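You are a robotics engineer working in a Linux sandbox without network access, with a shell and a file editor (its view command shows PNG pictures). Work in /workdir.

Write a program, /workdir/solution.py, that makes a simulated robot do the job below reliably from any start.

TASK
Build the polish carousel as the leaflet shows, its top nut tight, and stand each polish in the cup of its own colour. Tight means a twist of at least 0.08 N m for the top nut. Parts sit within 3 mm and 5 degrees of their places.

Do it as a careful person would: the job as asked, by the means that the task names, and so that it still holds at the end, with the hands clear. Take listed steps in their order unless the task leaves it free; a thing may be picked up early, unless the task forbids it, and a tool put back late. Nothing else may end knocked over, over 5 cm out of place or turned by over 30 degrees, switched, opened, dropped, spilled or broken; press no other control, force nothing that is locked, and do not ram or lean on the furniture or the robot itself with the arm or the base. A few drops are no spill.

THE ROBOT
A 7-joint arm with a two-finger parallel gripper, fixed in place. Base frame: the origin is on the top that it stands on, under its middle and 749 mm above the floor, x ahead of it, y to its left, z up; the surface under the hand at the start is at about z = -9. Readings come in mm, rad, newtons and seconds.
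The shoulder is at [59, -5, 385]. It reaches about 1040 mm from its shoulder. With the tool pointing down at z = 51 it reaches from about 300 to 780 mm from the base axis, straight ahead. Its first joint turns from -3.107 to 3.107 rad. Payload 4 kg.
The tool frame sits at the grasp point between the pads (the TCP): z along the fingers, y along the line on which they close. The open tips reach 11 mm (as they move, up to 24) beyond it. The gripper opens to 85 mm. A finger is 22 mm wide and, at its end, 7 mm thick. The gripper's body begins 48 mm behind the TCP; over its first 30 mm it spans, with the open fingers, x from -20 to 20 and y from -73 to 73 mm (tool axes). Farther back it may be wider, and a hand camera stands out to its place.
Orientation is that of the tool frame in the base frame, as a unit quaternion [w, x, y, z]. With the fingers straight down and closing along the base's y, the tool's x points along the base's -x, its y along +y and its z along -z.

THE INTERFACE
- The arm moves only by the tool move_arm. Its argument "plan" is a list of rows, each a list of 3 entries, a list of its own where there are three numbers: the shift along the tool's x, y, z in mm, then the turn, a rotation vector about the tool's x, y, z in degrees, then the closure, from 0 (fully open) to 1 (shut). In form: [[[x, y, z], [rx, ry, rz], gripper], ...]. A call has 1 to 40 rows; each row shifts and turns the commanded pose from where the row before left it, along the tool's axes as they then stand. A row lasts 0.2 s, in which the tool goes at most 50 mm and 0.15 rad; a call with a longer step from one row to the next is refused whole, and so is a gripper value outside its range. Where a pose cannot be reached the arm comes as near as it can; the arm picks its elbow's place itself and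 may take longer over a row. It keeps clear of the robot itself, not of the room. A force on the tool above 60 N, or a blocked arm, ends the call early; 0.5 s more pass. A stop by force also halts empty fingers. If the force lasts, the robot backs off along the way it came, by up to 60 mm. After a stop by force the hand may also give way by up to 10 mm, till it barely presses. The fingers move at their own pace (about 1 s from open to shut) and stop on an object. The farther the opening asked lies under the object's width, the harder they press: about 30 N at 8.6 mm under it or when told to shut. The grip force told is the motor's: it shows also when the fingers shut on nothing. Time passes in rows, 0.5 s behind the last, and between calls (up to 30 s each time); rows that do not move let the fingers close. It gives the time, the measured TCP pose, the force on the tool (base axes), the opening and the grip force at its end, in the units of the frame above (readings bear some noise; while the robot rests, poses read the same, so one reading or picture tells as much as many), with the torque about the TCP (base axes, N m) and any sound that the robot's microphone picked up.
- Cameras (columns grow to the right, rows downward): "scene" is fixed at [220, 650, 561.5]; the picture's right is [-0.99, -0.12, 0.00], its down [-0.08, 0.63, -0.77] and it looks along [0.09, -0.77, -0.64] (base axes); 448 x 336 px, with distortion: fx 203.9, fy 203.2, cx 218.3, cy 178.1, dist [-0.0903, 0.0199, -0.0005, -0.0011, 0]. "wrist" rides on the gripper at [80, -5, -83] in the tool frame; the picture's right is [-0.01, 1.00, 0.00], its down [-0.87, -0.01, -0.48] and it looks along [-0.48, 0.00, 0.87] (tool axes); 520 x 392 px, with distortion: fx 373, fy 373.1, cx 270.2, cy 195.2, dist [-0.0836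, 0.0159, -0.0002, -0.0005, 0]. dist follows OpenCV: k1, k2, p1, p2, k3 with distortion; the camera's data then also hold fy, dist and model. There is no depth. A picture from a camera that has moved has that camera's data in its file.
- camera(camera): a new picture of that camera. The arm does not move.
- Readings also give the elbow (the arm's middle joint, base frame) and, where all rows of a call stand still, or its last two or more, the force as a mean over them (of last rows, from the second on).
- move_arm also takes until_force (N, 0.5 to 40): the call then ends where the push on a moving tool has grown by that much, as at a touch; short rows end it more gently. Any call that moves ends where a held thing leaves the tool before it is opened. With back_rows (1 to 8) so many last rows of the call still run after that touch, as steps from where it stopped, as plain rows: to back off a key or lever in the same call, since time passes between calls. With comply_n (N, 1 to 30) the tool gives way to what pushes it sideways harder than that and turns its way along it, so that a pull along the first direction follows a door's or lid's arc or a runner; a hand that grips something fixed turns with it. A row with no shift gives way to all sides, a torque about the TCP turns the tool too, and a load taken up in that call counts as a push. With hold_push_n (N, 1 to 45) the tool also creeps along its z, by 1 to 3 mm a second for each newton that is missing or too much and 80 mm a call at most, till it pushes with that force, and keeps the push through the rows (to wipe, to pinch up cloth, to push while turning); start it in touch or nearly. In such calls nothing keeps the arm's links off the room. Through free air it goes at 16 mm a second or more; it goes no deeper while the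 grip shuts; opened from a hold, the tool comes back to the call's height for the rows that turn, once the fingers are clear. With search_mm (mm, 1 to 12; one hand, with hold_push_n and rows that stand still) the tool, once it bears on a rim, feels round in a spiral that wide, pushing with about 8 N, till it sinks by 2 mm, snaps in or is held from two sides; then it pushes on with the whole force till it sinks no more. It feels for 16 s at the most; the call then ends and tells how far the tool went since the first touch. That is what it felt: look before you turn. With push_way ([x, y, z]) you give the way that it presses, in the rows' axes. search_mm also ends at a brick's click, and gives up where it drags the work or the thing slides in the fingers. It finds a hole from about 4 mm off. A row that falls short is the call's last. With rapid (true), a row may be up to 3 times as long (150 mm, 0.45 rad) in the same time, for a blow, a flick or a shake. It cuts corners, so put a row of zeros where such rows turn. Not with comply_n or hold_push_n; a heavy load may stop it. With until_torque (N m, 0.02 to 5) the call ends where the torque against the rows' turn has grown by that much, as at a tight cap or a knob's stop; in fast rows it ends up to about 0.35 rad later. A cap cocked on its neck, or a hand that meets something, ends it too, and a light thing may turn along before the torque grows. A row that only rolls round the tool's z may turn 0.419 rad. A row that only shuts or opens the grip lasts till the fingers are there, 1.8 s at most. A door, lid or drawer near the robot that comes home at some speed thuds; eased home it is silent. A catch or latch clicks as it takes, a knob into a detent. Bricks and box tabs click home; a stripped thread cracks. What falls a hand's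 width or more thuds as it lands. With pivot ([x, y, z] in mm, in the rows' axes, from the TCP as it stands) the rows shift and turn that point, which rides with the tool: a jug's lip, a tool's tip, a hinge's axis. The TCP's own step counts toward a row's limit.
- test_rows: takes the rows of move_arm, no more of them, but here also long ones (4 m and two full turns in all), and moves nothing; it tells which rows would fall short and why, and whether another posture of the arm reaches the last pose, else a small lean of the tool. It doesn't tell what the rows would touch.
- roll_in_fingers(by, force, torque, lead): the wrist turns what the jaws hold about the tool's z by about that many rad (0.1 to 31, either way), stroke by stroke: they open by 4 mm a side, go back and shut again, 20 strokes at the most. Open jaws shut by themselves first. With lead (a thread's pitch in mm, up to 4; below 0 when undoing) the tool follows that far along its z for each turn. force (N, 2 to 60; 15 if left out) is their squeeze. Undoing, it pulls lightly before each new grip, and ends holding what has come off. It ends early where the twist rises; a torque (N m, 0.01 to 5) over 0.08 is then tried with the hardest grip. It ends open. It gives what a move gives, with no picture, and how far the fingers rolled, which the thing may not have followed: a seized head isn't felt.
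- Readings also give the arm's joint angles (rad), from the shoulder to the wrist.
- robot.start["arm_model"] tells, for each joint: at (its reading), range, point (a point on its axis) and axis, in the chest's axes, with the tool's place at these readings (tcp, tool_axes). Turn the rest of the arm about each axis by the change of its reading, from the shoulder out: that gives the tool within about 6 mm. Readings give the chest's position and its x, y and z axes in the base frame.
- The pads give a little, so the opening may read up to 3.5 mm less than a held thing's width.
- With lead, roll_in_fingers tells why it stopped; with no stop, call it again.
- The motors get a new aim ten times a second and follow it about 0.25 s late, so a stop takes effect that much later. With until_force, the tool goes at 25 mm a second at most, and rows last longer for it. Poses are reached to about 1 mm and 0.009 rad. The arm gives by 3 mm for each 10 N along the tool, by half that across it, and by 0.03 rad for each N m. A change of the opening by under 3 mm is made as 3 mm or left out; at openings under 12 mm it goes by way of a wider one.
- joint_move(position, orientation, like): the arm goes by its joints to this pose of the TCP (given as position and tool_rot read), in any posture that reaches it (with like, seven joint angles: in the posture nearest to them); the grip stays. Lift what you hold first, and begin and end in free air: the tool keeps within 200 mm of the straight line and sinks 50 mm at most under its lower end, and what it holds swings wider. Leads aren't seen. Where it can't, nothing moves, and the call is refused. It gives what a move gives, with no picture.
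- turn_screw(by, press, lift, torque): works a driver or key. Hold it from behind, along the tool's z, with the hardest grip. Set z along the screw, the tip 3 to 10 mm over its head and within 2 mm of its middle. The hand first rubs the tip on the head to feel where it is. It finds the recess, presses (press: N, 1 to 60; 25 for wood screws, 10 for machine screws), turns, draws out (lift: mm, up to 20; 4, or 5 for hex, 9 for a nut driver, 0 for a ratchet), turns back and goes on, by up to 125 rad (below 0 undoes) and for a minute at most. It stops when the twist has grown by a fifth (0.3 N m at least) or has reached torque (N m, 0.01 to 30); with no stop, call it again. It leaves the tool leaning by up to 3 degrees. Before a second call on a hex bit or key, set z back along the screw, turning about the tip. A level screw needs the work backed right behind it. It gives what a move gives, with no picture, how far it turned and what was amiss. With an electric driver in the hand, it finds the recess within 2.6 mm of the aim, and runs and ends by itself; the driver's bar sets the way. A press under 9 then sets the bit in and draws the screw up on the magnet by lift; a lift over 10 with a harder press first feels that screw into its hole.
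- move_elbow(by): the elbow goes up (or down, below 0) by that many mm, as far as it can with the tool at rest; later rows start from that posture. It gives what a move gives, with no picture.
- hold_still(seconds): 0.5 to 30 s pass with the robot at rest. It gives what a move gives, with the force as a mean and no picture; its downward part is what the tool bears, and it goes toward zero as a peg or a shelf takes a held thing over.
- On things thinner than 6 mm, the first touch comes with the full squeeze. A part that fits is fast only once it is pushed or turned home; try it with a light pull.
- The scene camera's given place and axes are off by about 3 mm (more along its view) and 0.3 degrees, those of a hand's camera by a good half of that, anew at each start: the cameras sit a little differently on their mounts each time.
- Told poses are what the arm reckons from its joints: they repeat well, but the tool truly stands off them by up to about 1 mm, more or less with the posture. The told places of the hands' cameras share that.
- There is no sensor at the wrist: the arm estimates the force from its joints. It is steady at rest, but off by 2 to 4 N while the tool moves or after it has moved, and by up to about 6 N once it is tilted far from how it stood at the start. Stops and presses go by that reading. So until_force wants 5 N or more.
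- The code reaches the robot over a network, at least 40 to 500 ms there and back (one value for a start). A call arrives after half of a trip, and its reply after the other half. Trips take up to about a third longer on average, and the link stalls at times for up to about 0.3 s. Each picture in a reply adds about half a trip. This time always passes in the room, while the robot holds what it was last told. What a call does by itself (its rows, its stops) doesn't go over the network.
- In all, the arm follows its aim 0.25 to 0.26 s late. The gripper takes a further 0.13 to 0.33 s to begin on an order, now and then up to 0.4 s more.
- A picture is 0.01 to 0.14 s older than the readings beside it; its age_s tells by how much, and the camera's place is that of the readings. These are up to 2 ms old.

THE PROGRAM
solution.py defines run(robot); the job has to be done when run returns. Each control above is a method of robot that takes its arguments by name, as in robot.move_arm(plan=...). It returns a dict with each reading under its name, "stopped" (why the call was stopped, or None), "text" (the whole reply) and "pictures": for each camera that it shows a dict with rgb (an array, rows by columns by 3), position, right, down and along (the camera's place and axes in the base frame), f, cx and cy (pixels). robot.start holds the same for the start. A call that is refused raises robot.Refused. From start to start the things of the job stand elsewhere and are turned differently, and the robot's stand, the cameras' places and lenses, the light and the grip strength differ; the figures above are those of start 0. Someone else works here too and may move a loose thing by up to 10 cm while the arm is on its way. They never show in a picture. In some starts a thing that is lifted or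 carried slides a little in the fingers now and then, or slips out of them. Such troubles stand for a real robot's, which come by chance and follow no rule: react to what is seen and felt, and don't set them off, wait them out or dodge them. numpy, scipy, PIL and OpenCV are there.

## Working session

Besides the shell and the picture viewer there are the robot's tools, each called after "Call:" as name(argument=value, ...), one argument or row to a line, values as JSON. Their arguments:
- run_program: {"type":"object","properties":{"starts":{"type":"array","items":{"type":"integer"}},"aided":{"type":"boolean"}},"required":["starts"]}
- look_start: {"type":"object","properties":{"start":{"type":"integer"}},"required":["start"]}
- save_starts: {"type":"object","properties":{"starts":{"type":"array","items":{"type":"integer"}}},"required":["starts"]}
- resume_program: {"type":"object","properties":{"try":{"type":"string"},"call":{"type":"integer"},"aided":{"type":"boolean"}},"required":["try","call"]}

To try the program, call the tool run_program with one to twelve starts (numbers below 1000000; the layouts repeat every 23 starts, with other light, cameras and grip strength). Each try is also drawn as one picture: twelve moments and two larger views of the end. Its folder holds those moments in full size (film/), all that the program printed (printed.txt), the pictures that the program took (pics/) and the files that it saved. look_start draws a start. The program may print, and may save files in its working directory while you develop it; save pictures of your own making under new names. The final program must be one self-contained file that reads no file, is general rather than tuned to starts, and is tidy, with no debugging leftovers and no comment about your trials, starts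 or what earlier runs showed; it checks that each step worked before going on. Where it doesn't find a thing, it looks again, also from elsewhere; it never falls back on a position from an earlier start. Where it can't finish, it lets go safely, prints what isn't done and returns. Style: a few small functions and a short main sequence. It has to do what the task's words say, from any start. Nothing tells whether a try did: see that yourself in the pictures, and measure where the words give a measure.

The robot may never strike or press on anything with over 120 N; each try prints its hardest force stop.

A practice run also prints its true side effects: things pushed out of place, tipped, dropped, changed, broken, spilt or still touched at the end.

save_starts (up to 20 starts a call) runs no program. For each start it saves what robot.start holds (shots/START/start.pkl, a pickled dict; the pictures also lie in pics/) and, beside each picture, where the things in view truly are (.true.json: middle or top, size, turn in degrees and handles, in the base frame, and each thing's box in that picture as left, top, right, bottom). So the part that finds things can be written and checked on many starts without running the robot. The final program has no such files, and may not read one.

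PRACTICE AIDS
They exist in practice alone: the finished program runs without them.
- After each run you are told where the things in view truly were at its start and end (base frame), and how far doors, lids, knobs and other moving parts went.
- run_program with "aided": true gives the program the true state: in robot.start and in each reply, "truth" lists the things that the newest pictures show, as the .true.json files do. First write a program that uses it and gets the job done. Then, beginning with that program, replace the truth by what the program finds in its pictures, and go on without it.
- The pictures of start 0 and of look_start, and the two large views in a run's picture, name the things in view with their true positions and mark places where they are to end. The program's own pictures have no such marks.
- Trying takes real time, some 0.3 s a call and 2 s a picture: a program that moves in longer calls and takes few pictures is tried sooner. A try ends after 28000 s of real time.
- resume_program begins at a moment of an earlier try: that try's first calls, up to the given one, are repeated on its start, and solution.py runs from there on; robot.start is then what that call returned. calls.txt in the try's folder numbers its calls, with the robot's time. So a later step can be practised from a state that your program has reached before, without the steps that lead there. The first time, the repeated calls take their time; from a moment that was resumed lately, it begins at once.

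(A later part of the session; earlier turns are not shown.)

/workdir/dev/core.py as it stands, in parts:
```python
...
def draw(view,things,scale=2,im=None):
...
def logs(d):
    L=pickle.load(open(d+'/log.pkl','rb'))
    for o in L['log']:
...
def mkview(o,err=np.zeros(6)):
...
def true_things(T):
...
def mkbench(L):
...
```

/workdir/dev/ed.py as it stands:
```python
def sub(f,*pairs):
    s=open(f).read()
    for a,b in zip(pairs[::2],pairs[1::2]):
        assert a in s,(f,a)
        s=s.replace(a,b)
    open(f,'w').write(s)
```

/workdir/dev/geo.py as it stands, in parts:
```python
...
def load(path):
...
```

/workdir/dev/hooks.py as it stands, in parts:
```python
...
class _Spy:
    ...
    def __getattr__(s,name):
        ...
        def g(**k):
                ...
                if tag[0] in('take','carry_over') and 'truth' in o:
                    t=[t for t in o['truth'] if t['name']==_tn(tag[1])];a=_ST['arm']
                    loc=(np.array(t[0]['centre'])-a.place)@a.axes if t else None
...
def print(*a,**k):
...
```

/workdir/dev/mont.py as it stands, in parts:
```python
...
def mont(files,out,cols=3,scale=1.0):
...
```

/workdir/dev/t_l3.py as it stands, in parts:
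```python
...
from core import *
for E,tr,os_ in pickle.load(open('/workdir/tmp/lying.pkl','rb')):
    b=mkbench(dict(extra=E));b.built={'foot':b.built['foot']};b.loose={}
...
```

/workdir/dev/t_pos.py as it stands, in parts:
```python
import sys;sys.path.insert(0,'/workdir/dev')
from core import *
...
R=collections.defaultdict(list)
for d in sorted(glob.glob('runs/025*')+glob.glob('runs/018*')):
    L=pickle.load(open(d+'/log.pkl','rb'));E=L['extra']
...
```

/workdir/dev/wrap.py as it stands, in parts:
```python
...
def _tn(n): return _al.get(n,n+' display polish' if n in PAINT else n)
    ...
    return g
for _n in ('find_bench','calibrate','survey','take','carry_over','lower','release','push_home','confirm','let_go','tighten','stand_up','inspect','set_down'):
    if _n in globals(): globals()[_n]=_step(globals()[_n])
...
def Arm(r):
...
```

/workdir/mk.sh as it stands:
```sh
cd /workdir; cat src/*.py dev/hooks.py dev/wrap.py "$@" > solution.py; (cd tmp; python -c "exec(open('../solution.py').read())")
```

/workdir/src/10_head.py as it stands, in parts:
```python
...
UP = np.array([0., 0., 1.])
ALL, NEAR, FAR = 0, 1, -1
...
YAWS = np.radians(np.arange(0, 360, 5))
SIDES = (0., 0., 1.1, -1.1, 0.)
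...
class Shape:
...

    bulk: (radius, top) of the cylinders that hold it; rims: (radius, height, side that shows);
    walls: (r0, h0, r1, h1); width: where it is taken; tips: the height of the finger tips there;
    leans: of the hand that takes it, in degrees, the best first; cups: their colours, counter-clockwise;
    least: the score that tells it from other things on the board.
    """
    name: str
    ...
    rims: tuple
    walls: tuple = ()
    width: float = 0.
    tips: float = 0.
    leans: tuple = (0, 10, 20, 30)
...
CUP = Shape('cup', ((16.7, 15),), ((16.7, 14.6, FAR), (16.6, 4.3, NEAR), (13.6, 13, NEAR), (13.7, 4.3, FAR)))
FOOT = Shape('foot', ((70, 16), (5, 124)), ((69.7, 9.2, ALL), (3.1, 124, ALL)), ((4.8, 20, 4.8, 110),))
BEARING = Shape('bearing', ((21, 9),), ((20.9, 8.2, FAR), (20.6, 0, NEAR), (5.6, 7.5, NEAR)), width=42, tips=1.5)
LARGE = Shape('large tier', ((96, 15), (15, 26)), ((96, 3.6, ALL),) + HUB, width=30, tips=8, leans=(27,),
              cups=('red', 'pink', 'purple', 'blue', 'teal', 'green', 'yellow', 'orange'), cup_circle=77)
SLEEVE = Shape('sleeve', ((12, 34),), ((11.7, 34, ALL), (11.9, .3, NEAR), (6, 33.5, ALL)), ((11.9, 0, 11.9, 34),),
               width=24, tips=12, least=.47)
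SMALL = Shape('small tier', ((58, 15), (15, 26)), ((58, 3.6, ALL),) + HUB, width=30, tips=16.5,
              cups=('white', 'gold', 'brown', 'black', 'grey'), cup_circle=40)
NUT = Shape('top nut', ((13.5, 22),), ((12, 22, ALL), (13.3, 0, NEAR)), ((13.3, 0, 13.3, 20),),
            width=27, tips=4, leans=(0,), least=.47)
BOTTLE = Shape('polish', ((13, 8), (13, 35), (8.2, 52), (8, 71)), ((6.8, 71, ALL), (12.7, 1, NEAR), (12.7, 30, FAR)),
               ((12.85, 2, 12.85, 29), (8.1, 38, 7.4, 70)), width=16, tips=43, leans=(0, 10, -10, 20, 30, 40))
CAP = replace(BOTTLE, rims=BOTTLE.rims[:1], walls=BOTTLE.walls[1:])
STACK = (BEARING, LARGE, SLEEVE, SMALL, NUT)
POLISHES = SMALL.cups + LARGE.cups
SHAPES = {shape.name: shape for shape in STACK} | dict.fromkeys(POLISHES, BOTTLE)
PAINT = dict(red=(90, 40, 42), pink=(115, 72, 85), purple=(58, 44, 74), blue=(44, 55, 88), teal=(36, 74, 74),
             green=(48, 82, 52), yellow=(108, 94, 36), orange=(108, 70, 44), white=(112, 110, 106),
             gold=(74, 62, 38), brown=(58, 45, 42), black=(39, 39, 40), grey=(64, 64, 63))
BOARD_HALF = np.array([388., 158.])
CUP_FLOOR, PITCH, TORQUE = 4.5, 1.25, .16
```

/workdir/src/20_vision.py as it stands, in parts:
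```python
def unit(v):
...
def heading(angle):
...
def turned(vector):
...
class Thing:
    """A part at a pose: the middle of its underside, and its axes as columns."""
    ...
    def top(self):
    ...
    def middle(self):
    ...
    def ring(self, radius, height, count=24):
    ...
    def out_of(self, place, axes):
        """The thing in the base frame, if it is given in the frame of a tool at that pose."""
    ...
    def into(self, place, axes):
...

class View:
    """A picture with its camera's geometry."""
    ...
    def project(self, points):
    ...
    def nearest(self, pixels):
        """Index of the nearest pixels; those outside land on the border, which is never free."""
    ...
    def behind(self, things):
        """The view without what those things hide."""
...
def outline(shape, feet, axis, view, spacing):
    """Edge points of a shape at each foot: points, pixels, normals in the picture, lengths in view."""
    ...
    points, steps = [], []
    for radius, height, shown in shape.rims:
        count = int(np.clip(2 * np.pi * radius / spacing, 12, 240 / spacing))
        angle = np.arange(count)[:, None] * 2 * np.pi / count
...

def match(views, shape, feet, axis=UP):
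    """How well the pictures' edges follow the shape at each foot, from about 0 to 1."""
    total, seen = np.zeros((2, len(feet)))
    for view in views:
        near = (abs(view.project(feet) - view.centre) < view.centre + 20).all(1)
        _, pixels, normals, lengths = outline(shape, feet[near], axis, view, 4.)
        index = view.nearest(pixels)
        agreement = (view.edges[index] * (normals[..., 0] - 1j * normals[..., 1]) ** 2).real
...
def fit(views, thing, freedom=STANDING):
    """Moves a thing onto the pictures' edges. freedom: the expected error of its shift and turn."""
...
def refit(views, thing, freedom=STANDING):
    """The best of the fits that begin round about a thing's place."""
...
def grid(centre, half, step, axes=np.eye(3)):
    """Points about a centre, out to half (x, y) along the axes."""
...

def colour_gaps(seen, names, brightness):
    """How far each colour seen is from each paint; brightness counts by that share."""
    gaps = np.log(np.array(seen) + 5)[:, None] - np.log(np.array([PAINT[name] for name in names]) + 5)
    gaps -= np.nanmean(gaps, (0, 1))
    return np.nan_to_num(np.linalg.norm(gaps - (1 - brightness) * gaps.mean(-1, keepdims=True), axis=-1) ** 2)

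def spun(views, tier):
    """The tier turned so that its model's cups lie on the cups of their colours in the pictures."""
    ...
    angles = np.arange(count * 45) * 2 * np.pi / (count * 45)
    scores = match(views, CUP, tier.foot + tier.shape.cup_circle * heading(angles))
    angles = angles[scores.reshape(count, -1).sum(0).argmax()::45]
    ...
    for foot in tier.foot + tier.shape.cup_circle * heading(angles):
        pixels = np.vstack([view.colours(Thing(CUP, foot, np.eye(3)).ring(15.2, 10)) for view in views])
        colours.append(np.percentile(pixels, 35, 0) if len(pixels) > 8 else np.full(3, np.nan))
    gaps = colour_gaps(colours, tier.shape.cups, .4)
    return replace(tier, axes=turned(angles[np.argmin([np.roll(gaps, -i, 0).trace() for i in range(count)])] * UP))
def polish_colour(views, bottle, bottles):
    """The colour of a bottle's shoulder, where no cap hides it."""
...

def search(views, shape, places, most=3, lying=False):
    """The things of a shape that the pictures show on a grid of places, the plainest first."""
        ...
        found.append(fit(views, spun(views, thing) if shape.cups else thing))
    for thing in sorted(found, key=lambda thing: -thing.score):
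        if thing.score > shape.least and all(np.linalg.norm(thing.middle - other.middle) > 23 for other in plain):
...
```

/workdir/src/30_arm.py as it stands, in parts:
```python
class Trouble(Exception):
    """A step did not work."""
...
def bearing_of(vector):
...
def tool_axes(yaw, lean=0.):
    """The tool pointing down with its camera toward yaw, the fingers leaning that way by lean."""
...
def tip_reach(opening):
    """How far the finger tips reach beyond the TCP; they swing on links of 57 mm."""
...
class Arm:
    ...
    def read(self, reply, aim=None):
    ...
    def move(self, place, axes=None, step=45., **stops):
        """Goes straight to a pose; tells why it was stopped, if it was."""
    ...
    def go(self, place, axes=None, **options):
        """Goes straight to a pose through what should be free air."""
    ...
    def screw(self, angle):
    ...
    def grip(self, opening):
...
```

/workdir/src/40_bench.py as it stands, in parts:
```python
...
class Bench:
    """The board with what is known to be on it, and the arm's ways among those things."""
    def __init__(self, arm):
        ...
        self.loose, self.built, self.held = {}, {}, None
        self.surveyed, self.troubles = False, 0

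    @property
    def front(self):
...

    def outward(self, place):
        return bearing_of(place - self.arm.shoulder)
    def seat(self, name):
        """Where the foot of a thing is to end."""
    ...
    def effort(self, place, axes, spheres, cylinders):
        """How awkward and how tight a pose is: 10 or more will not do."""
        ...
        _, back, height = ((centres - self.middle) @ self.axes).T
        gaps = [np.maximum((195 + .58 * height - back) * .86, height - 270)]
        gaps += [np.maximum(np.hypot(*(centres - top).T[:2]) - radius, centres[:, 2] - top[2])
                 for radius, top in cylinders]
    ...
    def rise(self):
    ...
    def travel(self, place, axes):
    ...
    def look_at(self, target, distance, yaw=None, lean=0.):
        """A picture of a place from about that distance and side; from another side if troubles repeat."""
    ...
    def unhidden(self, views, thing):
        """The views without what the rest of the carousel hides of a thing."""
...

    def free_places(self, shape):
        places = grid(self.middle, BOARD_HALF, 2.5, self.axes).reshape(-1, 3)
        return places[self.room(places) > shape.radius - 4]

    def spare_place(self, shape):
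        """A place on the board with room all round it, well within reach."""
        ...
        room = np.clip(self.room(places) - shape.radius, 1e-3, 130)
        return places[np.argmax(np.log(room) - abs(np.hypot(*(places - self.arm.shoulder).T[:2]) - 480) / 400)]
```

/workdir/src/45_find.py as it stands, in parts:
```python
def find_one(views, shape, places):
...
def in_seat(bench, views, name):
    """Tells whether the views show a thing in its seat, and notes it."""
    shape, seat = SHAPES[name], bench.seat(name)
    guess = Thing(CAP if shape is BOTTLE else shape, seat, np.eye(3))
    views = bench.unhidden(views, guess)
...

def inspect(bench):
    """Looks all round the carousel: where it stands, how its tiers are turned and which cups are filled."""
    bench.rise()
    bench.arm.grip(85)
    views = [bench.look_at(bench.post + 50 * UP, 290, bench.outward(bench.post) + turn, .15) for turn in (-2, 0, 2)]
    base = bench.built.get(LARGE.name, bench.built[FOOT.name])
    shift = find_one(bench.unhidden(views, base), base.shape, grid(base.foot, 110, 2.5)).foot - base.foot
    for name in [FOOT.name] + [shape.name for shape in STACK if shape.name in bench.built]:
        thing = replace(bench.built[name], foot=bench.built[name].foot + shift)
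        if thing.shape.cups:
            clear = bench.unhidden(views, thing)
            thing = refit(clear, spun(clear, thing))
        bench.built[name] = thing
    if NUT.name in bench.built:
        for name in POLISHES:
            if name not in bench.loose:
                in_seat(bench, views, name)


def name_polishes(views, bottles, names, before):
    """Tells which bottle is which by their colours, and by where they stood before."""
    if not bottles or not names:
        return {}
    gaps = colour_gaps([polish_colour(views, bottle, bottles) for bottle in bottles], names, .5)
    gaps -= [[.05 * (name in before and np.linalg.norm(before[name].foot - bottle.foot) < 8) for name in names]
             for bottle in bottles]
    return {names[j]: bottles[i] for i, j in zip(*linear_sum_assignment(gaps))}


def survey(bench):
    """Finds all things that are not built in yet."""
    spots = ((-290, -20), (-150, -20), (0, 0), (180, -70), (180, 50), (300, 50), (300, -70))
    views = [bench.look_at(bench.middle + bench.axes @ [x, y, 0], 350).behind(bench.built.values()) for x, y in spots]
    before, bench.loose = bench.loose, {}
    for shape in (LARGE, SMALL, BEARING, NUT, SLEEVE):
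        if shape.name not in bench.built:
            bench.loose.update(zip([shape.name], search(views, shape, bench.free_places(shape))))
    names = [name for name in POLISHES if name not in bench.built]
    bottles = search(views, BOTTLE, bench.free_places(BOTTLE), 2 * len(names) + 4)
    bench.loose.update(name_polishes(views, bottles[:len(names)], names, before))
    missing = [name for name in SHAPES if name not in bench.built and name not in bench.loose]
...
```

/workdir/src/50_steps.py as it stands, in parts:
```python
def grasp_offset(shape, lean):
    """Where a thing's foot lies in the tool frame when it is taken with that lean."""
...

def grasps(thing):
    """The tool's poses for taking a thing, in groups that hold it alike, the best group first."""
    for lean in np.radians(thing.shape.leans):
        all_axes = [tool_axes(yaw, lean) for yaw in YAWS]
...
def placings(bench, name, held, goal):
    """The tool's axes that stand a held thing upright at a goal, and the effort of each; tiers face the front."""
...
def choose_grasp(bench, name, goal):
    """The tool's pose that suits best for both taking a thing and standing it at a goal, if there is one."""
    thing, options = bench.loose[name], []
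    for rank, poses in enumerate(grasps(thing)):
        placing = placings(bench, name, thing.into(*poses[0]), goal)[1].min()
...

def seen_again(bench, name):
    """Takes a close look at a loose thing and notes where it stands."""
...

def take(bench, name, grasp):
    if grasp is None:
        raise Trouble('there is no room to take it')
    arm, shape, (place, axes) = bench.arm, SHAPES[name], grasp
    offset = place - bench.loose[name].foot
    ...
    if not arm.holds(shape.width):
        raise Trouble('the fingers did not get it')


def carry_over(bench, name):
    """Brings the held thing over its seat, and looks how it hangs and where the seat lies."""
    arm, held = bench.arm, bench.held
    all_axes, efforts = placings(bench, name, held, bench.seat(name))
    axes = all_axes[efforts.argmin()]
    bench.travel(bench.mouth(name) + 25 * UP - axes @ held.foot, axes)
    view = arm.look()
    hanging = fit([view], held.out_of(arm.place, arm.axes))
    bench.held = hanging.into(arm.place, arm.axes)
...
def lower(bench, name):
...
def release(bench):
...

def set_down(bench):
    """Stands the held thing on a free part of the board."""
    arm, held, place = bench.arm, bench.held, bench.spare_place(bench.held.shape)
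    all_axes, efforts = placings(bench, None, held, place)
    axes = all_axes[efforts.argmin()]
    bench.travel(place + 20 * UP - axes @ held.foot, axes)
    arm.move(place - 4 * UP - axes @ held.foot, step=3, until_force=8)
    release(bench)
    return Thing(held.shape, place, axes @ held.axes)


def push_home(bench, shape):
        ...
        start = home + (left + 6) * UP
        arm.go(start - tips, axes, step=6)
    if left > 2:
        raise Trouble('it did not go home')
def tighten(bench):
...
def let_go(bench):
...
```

View /workdir/tmp/a.png

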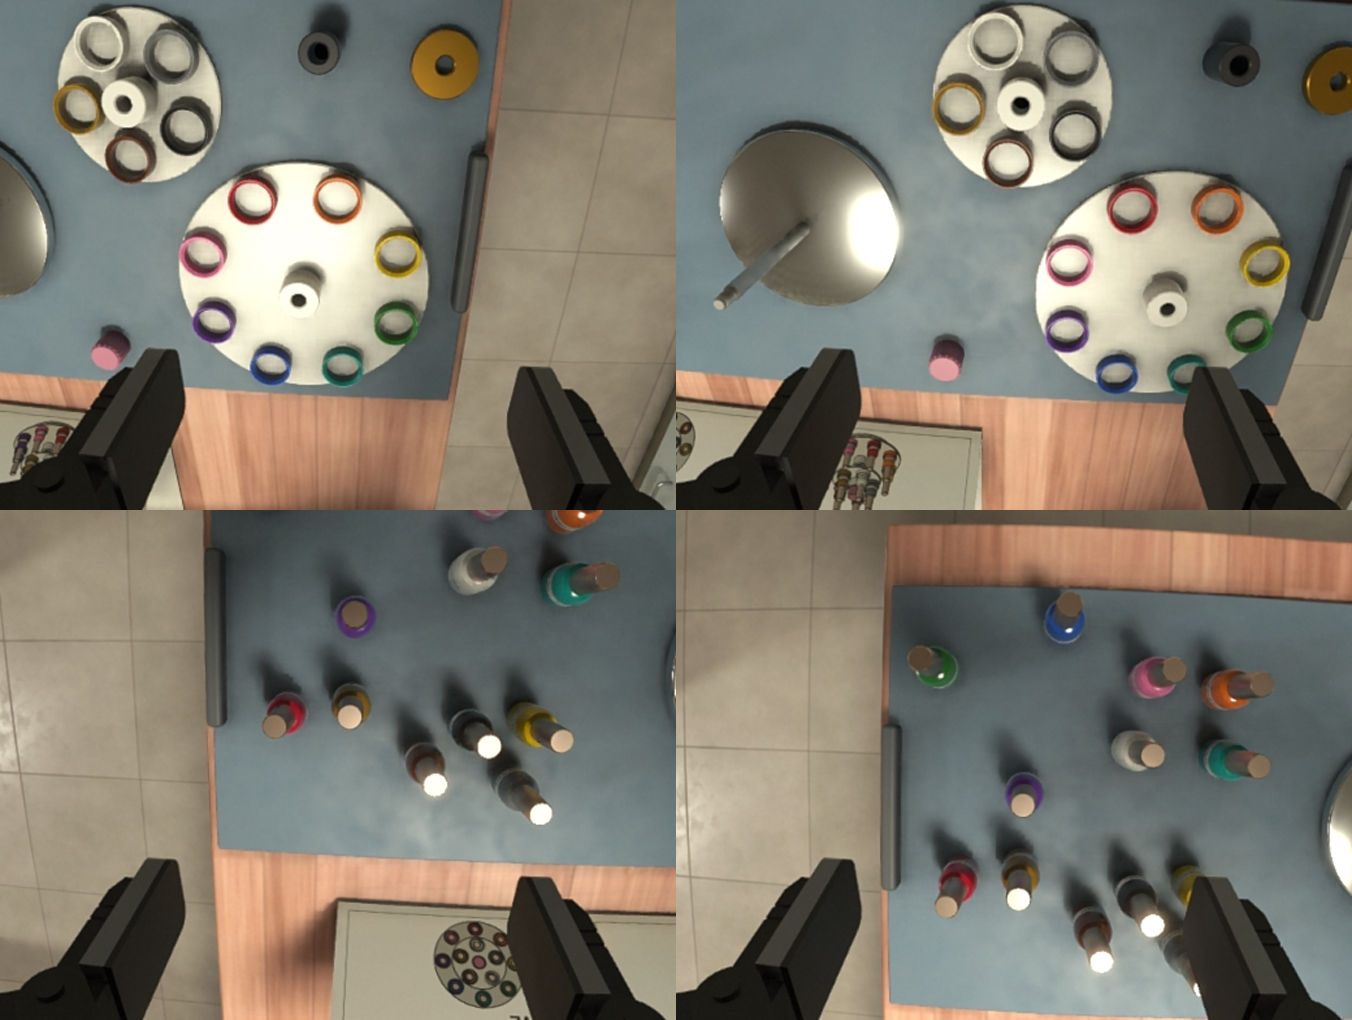

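```bash
cd /workdir && cp -r src src_v2 && python - <<'E'
import sys;sys.path.insert(0,'dev')
from ed import sub
sub('src/10_head.py',
"""    walls: (r0, h0, r1, h1); width: where it is taken; tips: the height of the finger tips there;
    leans: of the hand that takes it, in degrees, the best first; cups: their colours, counter-clockwise;
    least: the score that tells it from other things on the board.
""","""    walls: (r0, h0, r1, h1); bands: (radius, height) of the rims that show when it lies;
    width: where it is taken; tips: the height of the finger tips there;
    leans: of the hand that takes it, in degrees, the best first; cups: their colours, counter-clockwise;
    least: the score that tells it from other things on the board.
""",
"    walls: tuple = ()\n","    walls: tuple = ()\n    bands: tuple = ()\n",
"               width=24, tips=12, least=.47)","               ((11.9, 0), (11.9, 34)), width=24, tips=12, least=.47)",
"            width=27, tips=4, leans=(0,), least=.47)","            ((13.3, 0), (12.5, 22)), width=27, tips=4, leans=(0,), least=.47)",
"((12.85, 2, 12.85, 29), (8.1, 38, 7.4, 70)), width=16, tips=43, leans=(0, 10, -10, 20, 30, 40))",
"((12.85, 2, 12.85, 29), (8.1, 38, 7.4, 70)), ((12.6, .4), (13, 15.5), (13, 22), (8.2, 36), (7, 71)),\n               width=16, tips=43, leans=(0, 10, -10, 20, 30, 40))")
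sub('src/20_vision.py',"    for radius, height, shown in shape.rims:\n","    for radius, height, shown in shape.rims if axis[2] > .5 else [(*band, NEAR) for band in shape.bands]:\n")
E
cat > dev/t_l4.py <<'E'
import sys;sys.path.insert(0,'/workdir/dev')
from core import *
ims=[];out=[]
for E,tr,os_ in pickle.load(open('/workdir/tmp/lying.pkl','rb')):
    b=mkbench(dict(extra=E));b.built={'foot':b.built['foot']};b.loose={}
    for n,t in true_things(tr).items():
        if tr[n]['tilt']<20: (b.built if t.foot[2]>b.middle[2]+14 else b.loose)[n]=t
    vs=[mkview(o,E['err']).behind(b.built.values()).behind(b.loose.values()) for o in os_]
    t=time.time();pl=b.free_places(BOTTLE)[::2]
    f=search(vs,replace(BOTTLE,least=0),pl,16,True)
    print(round(time.time()-t),[(x['name'][:5],x['centre']) for x in tr.values() if x['tilt']>20],[(x.middle.round(1),round(float(x.score),2)) for x in f[:4]])
    v=min(vs,key=lambda v:np.linalg.norm(v.project(f[0].middle)-v.centre));im=draw(v,f[:3],4);c=(v.project(f[0].middle)*4).astype(int);ims.append(cv2.getRectSubPix(im,(450,400),tuple(map(float,c))))
    # profile along the top line
    x=f[0];h=np.arange(-4,76,.5);P=[]
    for v in vs:
        d=v.place-x.middle;a=x.axes[:,2];fr=unit(d-(d@a)*a)
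        px=v.project(x.foot+h[:,None]*a+13*fr)
        if v.free[v.nearest(px)].all():
            p=map_coordinates(v.rgb[...,2],[px[:,1],px[:,0]],order=1);g=np.gradient(p);m=(h>10)&(h<28)
            P.append((h[m][g[m].argmax()],h[m][g[m].argmin()]))
    print('   label',np.array(P).T.tolist())
mont(ims,'/workdir/tmp/a.png',3,1)
E
python dev/t_l4.py
```

```text
39 [('brown', [382.0, 315.0, 17.0])] [(array([381.7, 315. ,  16.9]), 0.5), (array([410.6, 333.2,  16.9]), 0.35), (array([347.3, 368.2,  16.9]), 0.23), (array([429.7, 289.4,  16.9]), 0.23)]
   label [[15.0, 14.5], [22.5, 22.5]]
37 [('brown', [382.0, 315.0, 17.0])] [(array([382.1, 313.6,  16.9]), 0.39), (array([410. , 334. ,  16.9]), 0.33), (array([241.6, 351.7,  16.9]), 0.32), (array([878.7, -80.1,  16.9]), 0.3)]
   label [[13.0, 14.5, 14.5, 14.5], [22.5, 23.0, 22.0, 22.5]]
41 [('brown', [382.0, 315.0, 17.0])] [(array([381.8, 315.1,  16.9]), 0.51), (array([422. , 341.7,  16.9]), 0.38), (array([518.3, 303.8,  16.9]), 0.25), (array([428.8, 288.8,  16.9]), 0.23)]
   label [[15.0, 14.5], [23.0, 23.0]]
47 [('grey ', [451.0, 224.0, 17.0]), ('brown', [382.0, 315.0, 17.0])] [(array([381.6, 315. ,  16.9]), 0.57), (array([448.3, 225.5,  16.9]), 0.39), (array([425.1, 198.6,  16.9]), 0.35), (array([358.9, 465. ,  16.9]), 0.23)]
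   label [[14.5, 14.5, 14.5, 14.5], [22.5, 22.5, 22.5, 22.5]]
48 [('orang', [330.0, 279.0, 22.0])] [(array([331.1, 279.1,  22. ]), 0.5), (array([352.3, 305.4,  22. ]), 0.33), (array([ 772.1, -176.6,   22. ]), 0.19), (array([384.4, 462.3,  22. ]), 0.14)]
   label [[15.0, 15.0, 14.0, 15.0, 15.0], [22.5, 22.5, 22.5, 22.5, 23.0]]
47 [('orang', [330.0, 279.0, 22.0])] [(array([330.5, 279.1,  22. ]), 0.57), (array([351.8, 305.8,  22. ]), 0.36), (array([359.5, 484.6,  22. ]), 0.26), (array([ 834.8, -117.2,   22. ]), 0.22)]
   label [[15.0, 14.5, 15.0, 15.0], [22.0, 22.0, 23.0, 22.5]]
```

View /workdir/tmp/a.png

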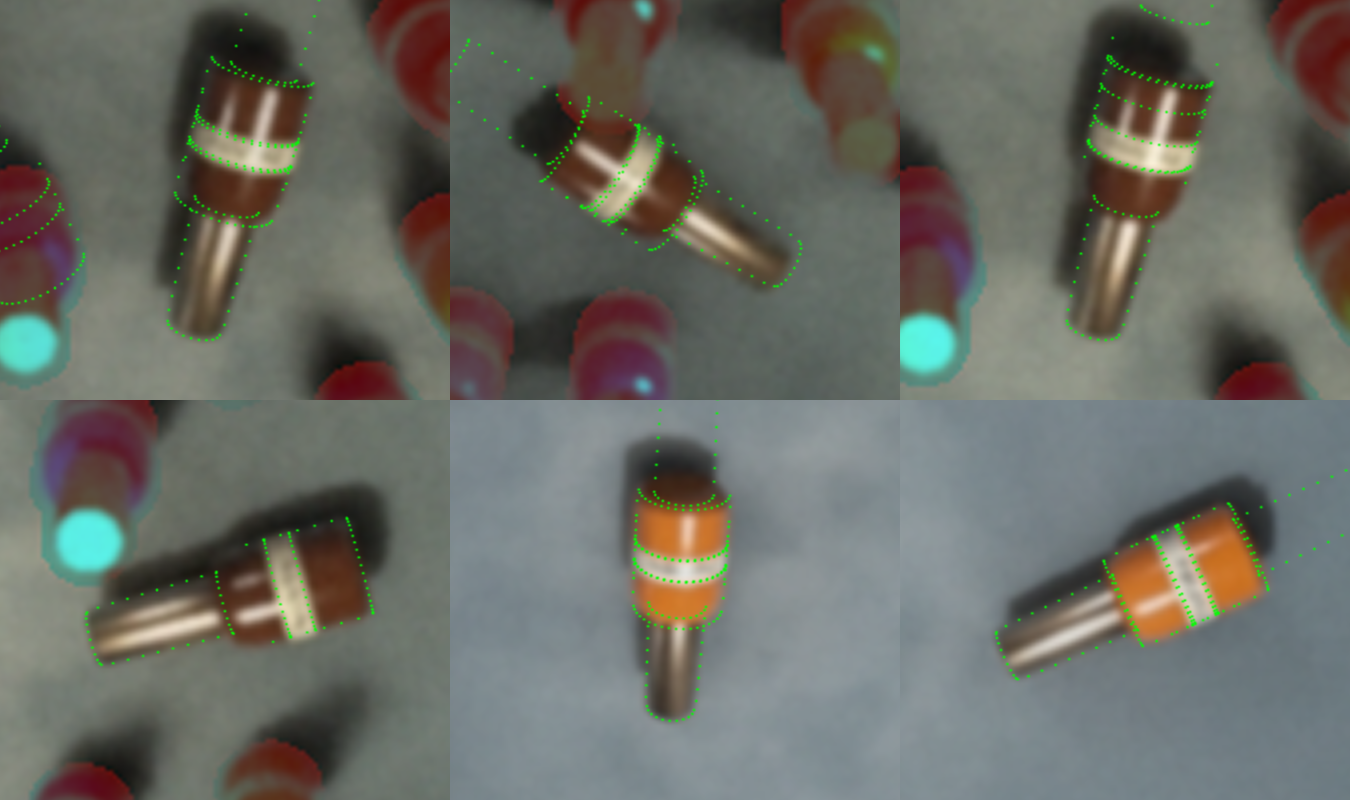

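```bash
cd /workdir && python - <<'E'
import sys;sys.path.insert(0,'dev')
from ed import sub
sub('src/10_head.py',"(13, 15.5), (13, 22)","(13, 14.8), (13, 22.5)",
"BOARD_HALF = np.array([388., 158.])","BOARD_HALF, BOARD_THICKNESS = np.array([388., 158.]), 12.")
sub('src/20_vision.py',
'''def colour_gaps(seen, names, brightness):
    """How far each colour seen is from each paint; brightness counts by that share."""
    gaps = np.log(np.array(seen) + 5)[:, None] - np.log(np.array([PAINT[name] for name in names]) + 5)
    gaps -= np.nanmean(gaps, (0, 1))
''','''def colour_gaps(seen, paints, brightness):
    """How far each colour seen is from each paint; brightness counts by that share. A full set shows its cast."""
    gaps = np.log(np.array(seen) + 5)[:, None] - np.log(np.array(paints) + 5)
    if len(seen) == len(paints) and np.isfinite(gaps).any():
        gaps -= np.nanmean(gaps, (0, 1))
''',
"colour_gaps(colours, tier.shape.cups, .4)","colour_gaps(colours, [PAINT[name] for name in tier.shape.cups], .4)")
sub('src/40_bench.py',
"        self.surveyed, self.troubles = False, 0\n","        self.paint, self.views, self.troubles = PAINT, [], 0\n",
'''    def outward(self, place):''','''    def lacking(self, names):
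        return [name for name in names if name not in self.built]

    def outward(self, place):''',
"        gaps = [np.maximum((195 + .58 * height - back) * .86, height - 270)]\n",
"        leaflet = np.maximum((195 + .58 * height - back) * .86, height - 270)\n        gaps = [leaflet, np.where(spheres[:, 3] > 0, height - 10, np.inf)]\n",
'''    def free_places(self, shape):
        places = grid(self.middle, BOARD_HALF, 2.5, self.axes).reshape(-1, 3)
''','''    def free_places(self, shape, margin=0):
        """Where else a thing could be: on the board, or within a margin on the table before and behind it."""
        places = grid(self.middle, BOARD_HALF + [0, margin], 2.5, self.axes).reshape(-1, 3)
        places[abs((places - self.middle) @ self.axes[:, 1]) > BOARD_HALF[1] + 15, 2] -= BOARD_THICKNESS
''')
s=open('src/45_find.py').read()
s=s[:s.index('def inspect(bench)')]+'''def inspect(bench):
    """Looks all round the carousel: where it stands, how its tiers are turned and which cups are filled."""
    bench.rise()
    bench.arm.grip(85)
    views = [bench.look_at(bench.post + 50 * UP, 290, bench.outward(bench.post) + turn, .15) for turn in (-2, 0, 2)]
    base = bench.built.get(LARGE.name, bench.built[FOOT.name])
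    shift = find_one(bench.unhidden(views, base), base.shape, grid(base.foot, 110, 2.5)).foot - base.foot
    bench.built = {name: replace(thing, foot=thing.foot + shift) for name, thing in bench.built.items()}
    for name, tier in bench.built.items():
        if tier.shape.cups:
            higher = [thing for thing in bench.built.values() if thing.foot[2] > tier.top[2] - 1]
            bench.built[name] = refit(bench.unhidden(views, tier), spun([view.behind(higher) for view in views], tier))
    if NUT.name in bench.built:
        for name in POLISHES:
            if name not in bench.loose:
                in_seat(bench, views, name)


def name_polishes(bench, bottles, before):
    """Tells which bottle is which by their colours, and by where they stood before."""
    names, colours = bench.lacking(POLISHES), [polish_colour(bench.views, bottle, bottles) for bottle in bottles]
    gaps = colour_gaps(colours, [bench.paint[name] for name in names], .5)
    gaps -= [[.05 * (name in before and np.linalg.norm(before[name].foot - bottle.foot) < 8) for name in names]
             for bottle in bottles]
    index = {names[j]: i for i, j in zip(*linear_sum_assignment(gaps))}
    bench.loose.update({name: bottles[i] for name, i in index.items()})
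    if len(index) == len(POLISHES):
        bench.paint = {name: colours[i] for name, i in index.items()}


def survey(bench):
    """Finds the things that stand loose on the board."""
    spots = ((-290, -20), (-150, -20), (0, 0), (180, -70), (180, 50), (300, 50), (300, -70))
    views = [bench.look_at(bench.middle + bench.axes @ [x, y, 0], 350).behind(bench.built.values()) for x, y in spots]
    before, bench.loose, bench.views = bench.loose, {}, views
    for shape in (LARGE, SMALL, BEARING, NUT, SLEEVE):
        if shape.name not in bench.built:
            bench.loose.update(zip([shape.name], search(views, shape, bench.free_places(shape))))
    count = len(bench.lacking(POLISHES))
    if bottles := search(views, BOTTLE, bench.free_places(BOTTLE), 2 * count + 4)[:count]:
        name_polishes(bench, bottles, before)
    unseen = [name for name in bench.lacking(SHAPES) if name not in bench.loose]
    if unseen and bench.paint is PAINT and bench.troubles < 3:
        raise Trouble(f'not in sight: {", ".join(unseen)}')


def find_fallen(bench, shape):
    """A thing of that shape that lies on its side, if the survey shows one and a close look agrees."""
    known = [*bench.built.values(), *bench.loose.values()]
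    views, places = [view.behind(known) for view in bench.views], bench.free_places(shape, 55)[::2]
    for guess in search(views, replace(shape, least=.25), places, 16, lying=True)[:4]:
        middle = guess.middle
        views = [bench.look_at(middle, 220, bench.outward(middle) + turn).behind(known) for turn in (-1, 1)]
        for thing in search(views, shape, grid(middle - shape.radius * UP, 45, 2), 8, lying=True):
            return thing
    return None
'''
open('src/45_find.py','w').write(s)
sub('src/50_steps.py',
'''def grasps(thing):
    """The tool's poses for taking a thing, in groups that hold it alike, the best group first."""
''','''def lying_grasps(thing):
    """The tool's poses for taking a fallen thing near its top, leaning so that it can be stood up."""
    shape, along = thing.shape, thing.axes[:, 2]
    for lean in np.radians([-25, 45, -18, 38, 55, -10, 65]):
        axes = tool_axes(bearing_of(-lean * along), lean)
        tips = thing.foot + (shape.tips + 11 * np.cos(lean)) * along + (3 + 11 * abs(np.sin(lean)) - shape.radius) * UP
        yield [(tips - tip_reach(shape.width) * axes[:, 2], axes)]


def grasps(thing):
    """The tool's poses for taking a standing thing, in groups that hold it alike, the best group first."""
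''',
"enumerate(grasps(thing))","enumerate(lying_grasps(thing) if thing.lies else grasps(thing))",
"hanging = fit([view]","hanging = refit([view]",
"        arm.go(start - tips, axes, step=6)\n","        arm.move(start - tips, axes, step=6)\n")
open('src/60_main.py','w').write('''

def put_aside(bench, name):
    take(bench, name, choose_grasp(bench, name, bench.spare_place(SHAPES[name])))
    bench.loose[name] = set_down(bench)


def fetch(bench, name):
    """Takes a loose thing to its seat, by way of a spare place if no grasp suits both ends."""
    grasp = choose_grasp(bench, name, bench.seat(name))
    if grasp is None:
        put_aside(bench, name)
        grasp = choose_grasp(bench, name, bench.seat(name))
    take(bench, name, grasp)
    carry_over(bench, name)
    lower(bench, name)
    if name == NUT.name:
        bench.arm.screw(3)
    release(bench)


def next_of(bench, names):
    """Which of these things comes next: one that stands ready, or else one that is stood up again."""
    if not bench.views or bench.loose.keys().isdisjoint(names):
        inspect(bench)
        survey(bench)
    lacking = bench.lacking(names)
    if lacking and bench.loose.keys().isdisjoint(names) and (fallen := find_fallen(bench, SHAPES[lacking[0]])):
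        bench.loose[lacking[0]] = fallen
        put_aside(bench, lacking[0])
        del bench.loose[lacking[0]]
        survey(bench)
    choice = [name for name in names if name in bench.loose] or lacking or names
    return choice[bench.troubles // 2 % len(choice)]


def build_in(bench, names):
    """Brings the next of these things to its seat, makes it fast and checks that it sits there."""
    name = next_of(bench, names)
    shape, was_loose = SHAPES[name], name in bench.loose
    if was_loose:
        fetch(bench, name)
    if shape is NUT:
        tighten(bench)
        inspect(bench)
    elif shape is BEARING or shape in STACK and not was_loose:
        push_home(bench, shape)
        inspect(bench)
    confirm(bench, name)


def attempt(step, bench, *arguments):
    """Tries a step a few times; after a trouble it lets go and looks at everything anew."""
    for bench.troubles in range(len(SIDES)):
        try:
            step(bench, *arguments)
            return True
        except Trouble as trouble:
            print(f'{step.__name__}: {trouble}')
            bench.views = []
            with suppress(Trouble):
                let_go(bench)
    return False


def fill(bench):
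    """Stands the polishes in their cups; tells whether a last look finds them all there."""
    placed = all(attempt(build_in, bench, POLISHES) for _ in bench.lacking(POLISHES) if bench.lacking(POLISHES))
    return placed and attempt(inspect, bench) and not bench.lacking(POLISHES)


def run(robot):
    bench = Bench(Arm(robot))
    ready = attempt(find_bench, bench) and attempt(calibrate, bench)
    if ready and all(attempt(build_in, bench, [shape.name]) for shape in STACK) and not fill(bench):
        fill(bench)
    attempt(let_go, bench)
    lacking = bench.lacking(SHAPES)
    print(f'Not done: {", ".join(lacking)}.' if lacking else 'The carousel is built, tight and filled.')
''')
sub('dev/wrap.py',"'stand_up',","'find_fallen',")
sub('dev/hooks.py',"t=[t for t in o['truth'] if t['name']==_tn(tag[1])];a=_ST['arm']","t=[t for t in o['truth'] if t['name']==_tn(tag[-1])];a=_ST['arm']")
E
cat > dev/t_l5.py <<'E'
import sys;sys.path.insert(0,'/workdir/dev')
from core import *
import collections
rng=np.random.default_rng(0)
for name in ('red','sleeve','top nut'):
  C=collections.Counter()
  for d in sorted(glob.glob('runs/025*')):
    L=pickle.load(open(d+'/log.pkl','rb'));b=mkbench(L);b.loose={};b.built.pop(name,None)
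    if name!='red':
        tr={t['name']:t for o in [o for o in L['log'] if o['tag']=='survey'][:7] for t in o['truth']}
        b.loose={n:t for n,t in true_things(tr).items() if t.shape is BOTTLE}
        b.built={n:t for n,t in b.built.items() if n not in POLISHES and n!='top nut'}
        if name=='sleeve': b.loose['small tier']=replace(b.built.pop('small tier'),foot=b.middle+b.axes@[-150,-88,0])
    for k in range(40):
        s=SHAPES[name];A=turned(rng.uniform(0,6.3)*UP)@turned([0,np.pi/2,0])
        xy=[rng.uniform(150,370),rng.uniform(-150,150)] if name=='red' else np.array([-260,-105] if name=='sleeve' else [-130,110])+rng.uniform(-35,35,2)
        b.loose[name]=Thing(s,b.middle+b.axes@[*xy,s.radius]-s.height/2*A[:,2],A)
        g=choose_grasp(b,name,b.spare_place(s));C[None if g is None else round(np.degrees(np.arcsin(g[1][2,0])))]+=1
  print(name,C,(b.spare_place(s)-b.middle)@b.axes)
E
python dev/t_l5.py
```

```text
red Counter({-25: 171, None: 84, 45: 29, -18: 14, -10: 14, 38: 8}) [ 220. -100.    0.]
sleeve Counter({None: 152, -25: 129, 55: 30, -18: 8, 65: 1}) [-215.  105.    0.]
top nut Counter({-25: 143, None: 134, -18: 43}) [-270.  105.    0.]
```

```bash
cd /workdir && python - <<'E'
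import sys;sys.path.insert(0,'dev')
from ed import sub
sub('src/20_vision.py',
'''class View:''','''def standing(shape, place, yaw=0.):
    return Thing(shape, place, turned(yaw * UP))


def lying(shape, place, yaw):
    """A thing on its side, with its middle over a place and its top toward yaw."""
    foot = place + shape.radius * UP - shape.height / 2 * heading(yaw)
    return Thing(shape, foot, turned(yaw * UP) @ turned([0, np.pi / 2, 0]))


class View:''',
"view.colours(Thing(CUP, foot, np.eye(3)).ring(15.2, 10))","view.colours(standing(CUP, foot).ring(15.2, 10))")
s=open('src/20_vision.py').read()
a=s.index('def search(');b=s.index('    for thing in sorted(found')
s=s[:a]+'''def search(views, shape, places, most=3, posed=standing):
    """The things of a shape that the pictures show standing or lying on a grid of places, the plainest first."""
    places, yaws = places.reshape(-1, 3), YAWS[::2] if posed is lying else YAWS[:1]
    scores = np.hstack([[match(views, posed(shape, some, yaw)) for yaw in yaws] for some in np.array_split(places, 20)])
    found, plain = [], []
    while len(found) < most and scores.max(initial=0) > .1:
        i, j = np.unravel_index(scores.argmax(), scores.shape)
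        scores[:, np.linalg.norm(places - places[j], axis=1) < (5 if posed is lying else 12)] = 0
        thing = posed(shape, places[j], yaws[i])
        found.append(fit(views, spun(views, thing) if shape.cups else thing))
'''+s[b:]
open('src/20_vision.py','w').write(s)
sub('src/20_vision.py',
'''def match(views, shape, feet, axis=UP):
    """How well the pictures' edges follow the shape at each foot, from about 0 to 1."""
    total, seen = np.zeros((2, len(feet)))
    for view in views:
        near = (abs(view.project(feet) - view.centre) < view.centre + 20).all(1)
        _, pixels, normals, lengths = outline(shape, feet[near], axis, view, 4.)
''','''def match(views, guess):
    """How well the pictures' edges follow a thing at each of many feet, from about 0 to 1."""
    total, seen = np.zeros((2, len(guess.foot)))
    for view in views:
        near = (abs(view.project(guess.foot) - view.centre) < view.centre + 20).all(1)
        _, pixels, normals, lengths = outline(guess.shape, guess.foot[near], guess.axes[:, 2], view, 4.)
''',
"match(views, CUP, tier.foot + tier.shape.cup_circle * heading(angles))","match(views, standing(CUP, tier.foot + tier.shape.cup_circle * heading(angles)))")
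s=open('src/45_find.py').read()
s=s[:s.index('def find_fallen(')]+'''def hole_first(bench, nut):
    """The lying nut with its foot at the end that shows the hole."""
    shades = []
    ways = [lying(NUT, nut.middle - NUT.radius * UP, bearing_of(sign * nut.axes[:, 2])) for sign in (1, -1)]
    for way in ways:
        view = bench.look_at(way.foot, 220, bearing_of(way.foot - way.top), -.2)
        shades.append(view.colours(way.ring(2, 0)).sum() / (view.colours(way.ring(8, 0)).sum() + 1))
    return ways[np.argmin(shades)]


def find_fallen(bench, shape):
    """A thing of that shape that lies on its side, if the survey shows one and a close look agrees."""
    known = [*bench.built.values(), *bench.loose.values()]
    views, places = [view.behind(known) for view in bench.views], bench.free_places(shape, 55)[::2]
    for guess in search(views, replace(shape, least=.25), places, 16, lying)[:4]:
        views = [bench.look_at(guess.middle, 220, bench.outward(guess.middle) + turn).behind(known) for turn in (-1, 1)]
        if found := search(views, shape, grid(guess.middle - shape.radius * UP, 45, 2), 8, lying):
            return hole_first(bench, found[0]) if shape is NUT else found[0]
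    return None
'''
open('src/45_find.py','w').write(s)
sub('src/45_find.py',"Thing(CAP if shape is BOTTLE else shape, seat, np.eye(3))","standing(CAP if shape is BOTTLE else shape, seat)")
s=open('src/50_steps.py').read()
a=s.index('def lying_grasps(');b=s.index('def seen_again(')
s=s[:a]+'''def lying_grasps(thing):
    """The tool's poses for taking a fallen thing near its top, with the camera toward its top or its foot."""
    shape, along = thing.shape, thing.axes[:, 2]
    for side, lean in ((1, -.45), (-1, .8), (1, -.3), (1, 0), (-1, 0), (1, .3), (-1, .3), (-1, -.3)):
        axes = tool_axes(bearing_of(side * along), lean)
        tips = thing.foot + (shape.tips + 11 * np.cos(lean)) * along + (3 + 11 * abs(np.sin(lean)) - shape.radius) * UP
        yield [(tips - tip_reach(shape.width) * axes[:, 2], axes)]


def grasps(thing):
    """The tool's poses for taking a standing thing, in groups that hold it alike, the best group first."""
    for lean in np.radians(thing.shape.leans):
        all_axes = [tool_axes(yaw, lean) for yaw in YAWS]
        yield [(thing.foot - axes @ grasp_offset(thing.shape, lean), axes) for axes in all_axes]


def upright_ends(bench, shape, place):
    """The ways in which a thing may stand at a place; tiers face the front."""
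    return [standing(shape, place, bench.front + yaw) for yaw in (YAWS[:1] if shape.cups else YAWS)]


def placing(bench, name, held, ends):
    """The easiest of the tool's poses that bring a held thing to one of those ends, after its effort."""
    all_axes = [end.axes @ held.axes.T for end in ends]
    poses = [(end.foot - axes @ held.foot, axes) for end, axes in zip(ends, all_axes)]
    on_post = np.hypot(*(ends[0].foot - bench.post)[:2]) < 1
    efforts = bench.efforts(poses, held.shape.opening, [name, *bench.built] if on_post else [name])
    return efforts.min(), *poses[efforts.argmin()]


def choose_grasp(bench, name, ends):
    """The tool's pose that suits best for both taking a thing and bringing it to an end, if there is one."""
    thing, options = bench.loose[name], []
    for rank, poses in enumerate(lying_grasps(thing) if thing.lies else grasps(thing)):
        bringing = placing(bench, name, thing.into(*poses[0]), ends)[0]
        for pose, taking in zip(poses, bench.efforts(poses, thing.shape.opening, [name])):
            if thing.shape.cups:
                bringing = placing(bench, name, thing.into(*pose), ends)[0]
            if max(taking, bringing) < 10:
                options.append((taking + bringing + .4 * rank, pose))
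    return min(options, key=lambda option: option[0])[1] if options else None


'''+s[b:]
open('src/50_steps.py','w').write(s)
sub('src/50_steps.py',
'''def take(bench, name, grasp):
    if grasp is None:
        raise Trouble('there is no room to take it')
''','''def take(bench, name, ends):
    """Takes a loose thing so that it can be brought to one of those ends; tells whether there is such a grasp."""
    grasp = choose_grasp(bench, name, ends)
    if grasp is None:
        return False
''',
"        raise Trouble('the fingers did not get it')\n","        raise Trouble('the fingers did not get it')\n    return True\n",
'''    all_axes, efforts = placings(bench, name, held, bench.seat(name))
    axes = all_axes[efforts.argmin()]
''','''    _, _, axes = placing(bench, name, held, upright_ends(bench, held.shape, bench.seat(name)))
''',
'''def set_down(bench):
    """Stands the held thing on a free part of the board."""
    arm, held, place = bench.arm, bench.held, bench.spare_place(bench.held.shape)
    all_axes, efforts = placings(bench, None, held, place)
    axes = all_axes[efforts.argmin()]
    bench.travel(place + 20 * UP - axes @ held.foot, axes)
    arm.move(place - 4 * UP - axes @ held.foot, step=3, until_force=8)
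    release(bench)
    return Thing(held.shape, place, axes @ held.axes)
''','''def set_down(bench, ends):
    """Brings the held thing to one of those ends on the board."""
    _, place, axes = placing(bench, None, bench.held, ends)
    thing = bench.held.out_of(place, axes)
    bench.travel(place + 20 * UP, axes)
    bench.arm.move(place - 4 * UP, step=3, until_force=8)
    release(bench)
    return thing
''',
"            set_down(bench)\n","            set_down(bench, upright_ends(bench, bench.held.shape, bench.spare_place(bench.held.shape)))\n")
s=open('src/60_main.py').read()
a=s.index('def put_aside(');b=s.index('    carry_over(bench, name)')
s=s[:a]+'''def put_aside(bench, name):
    """Stands a thing on a spare place; one that lies awkwardly for that is first laid there."""
    shape = SHAPES[name]
    place = bench.spare_place(shape)
    upright = upright_ends(bench, shape, place)
    level = [lying(shape, place, bench.outward(place) + turn) for turn in (-1, 0, 1)]
    if bench.loose[name].lies and not choose_grasp(bench, name, upright) and take(bench, name, level):
        bench.loose[name] = set_down(bench, level)
    if not take(bench, name, upright):
        raise Trouble('there is no room to take it')
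    bench.loose[name] = set_down(bench, upright)


def fetch(bench, name):
    """Takes a loose thing to its seat, by way of a spare place if no grasp suits both ends."""
    ends = upright_ends(bench, SHAPES[name], bench.seat(name))
    if not take(bench, name, ends):
        put_aside(bench, name)
        if not take(bench, name, ends):
            raise Trouble('there is no way to its seat')
'''+s[b:]
open('src/60_main.py','w').write(s)
sub('dev/t_l5.py',"        g=choose_grasp(b,name,b.spare_place(s));C[None if g is None else round(np.degrees(np.arcsin(g[1][2,0])))]+=1",
"""        p=b.spare_place(s);U=upright_ends(b,s,p);lv=[lying(s,p,b.outward(p)+t) for t in (-1,0,1)];ang=lambda g:None if g is None else round(np.degrees(np.arcsin(g[1][2,0])))
        g=choose_grasp(b,name,U);k=ang(g)
        if g is None and (g:=choose_grasp(b,name,lv)):
            h=b.loose[name].into(*g);b.loose[name]=h.out_of(*placing(b,name,h,lv)[1:]);k=('relay',ang(choose_grasp(b,name,U)))
        C[k]+=1""")
E
python dev/t_l5.py
```

```text
red Counter({-26: 167, ('relay', -26): 86, -17: 28, 46: 27, None: 9, ('relay', -17): 3}) [ 220. -100.    0.]
sleeve Counter({-26: 137, ('relay', -26): 96, None: 39, ('relay', -17): 20, 46: 16, -17: 12}) [-215.  105.    0.]
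top nut Counter({-26: 138, ('relay', -26): 84, -17: 55, ('relay', None): 21, ('relay', -17): 19, None: 3}) [-230.  -55.    0.]
```

```bash
cd /workdir && sed -i 's|- 480) / 400)\]|- 480) / 200)]|' src/40_bench.py && python dev/t_l5.py && sh mk.sh && echo built
```

```text
red Counter({-26: 167, ('relay', -26): 89, -17: 28, 46: 27, None: 9}) [220. -90.   0.]
sleeve Counter({-26: 141, ('relay', -26): 96, None: 39, ('relay', -17): 20, 46: 15, -17: 9}) [-215.  105.    0.]
top nut Counter({-26: 138, ('relay', -26): 85, -17: 55, ('relay', -17): 21, ('relay', None): 18, None: 3}) [-165.  105.    0.]
built
```

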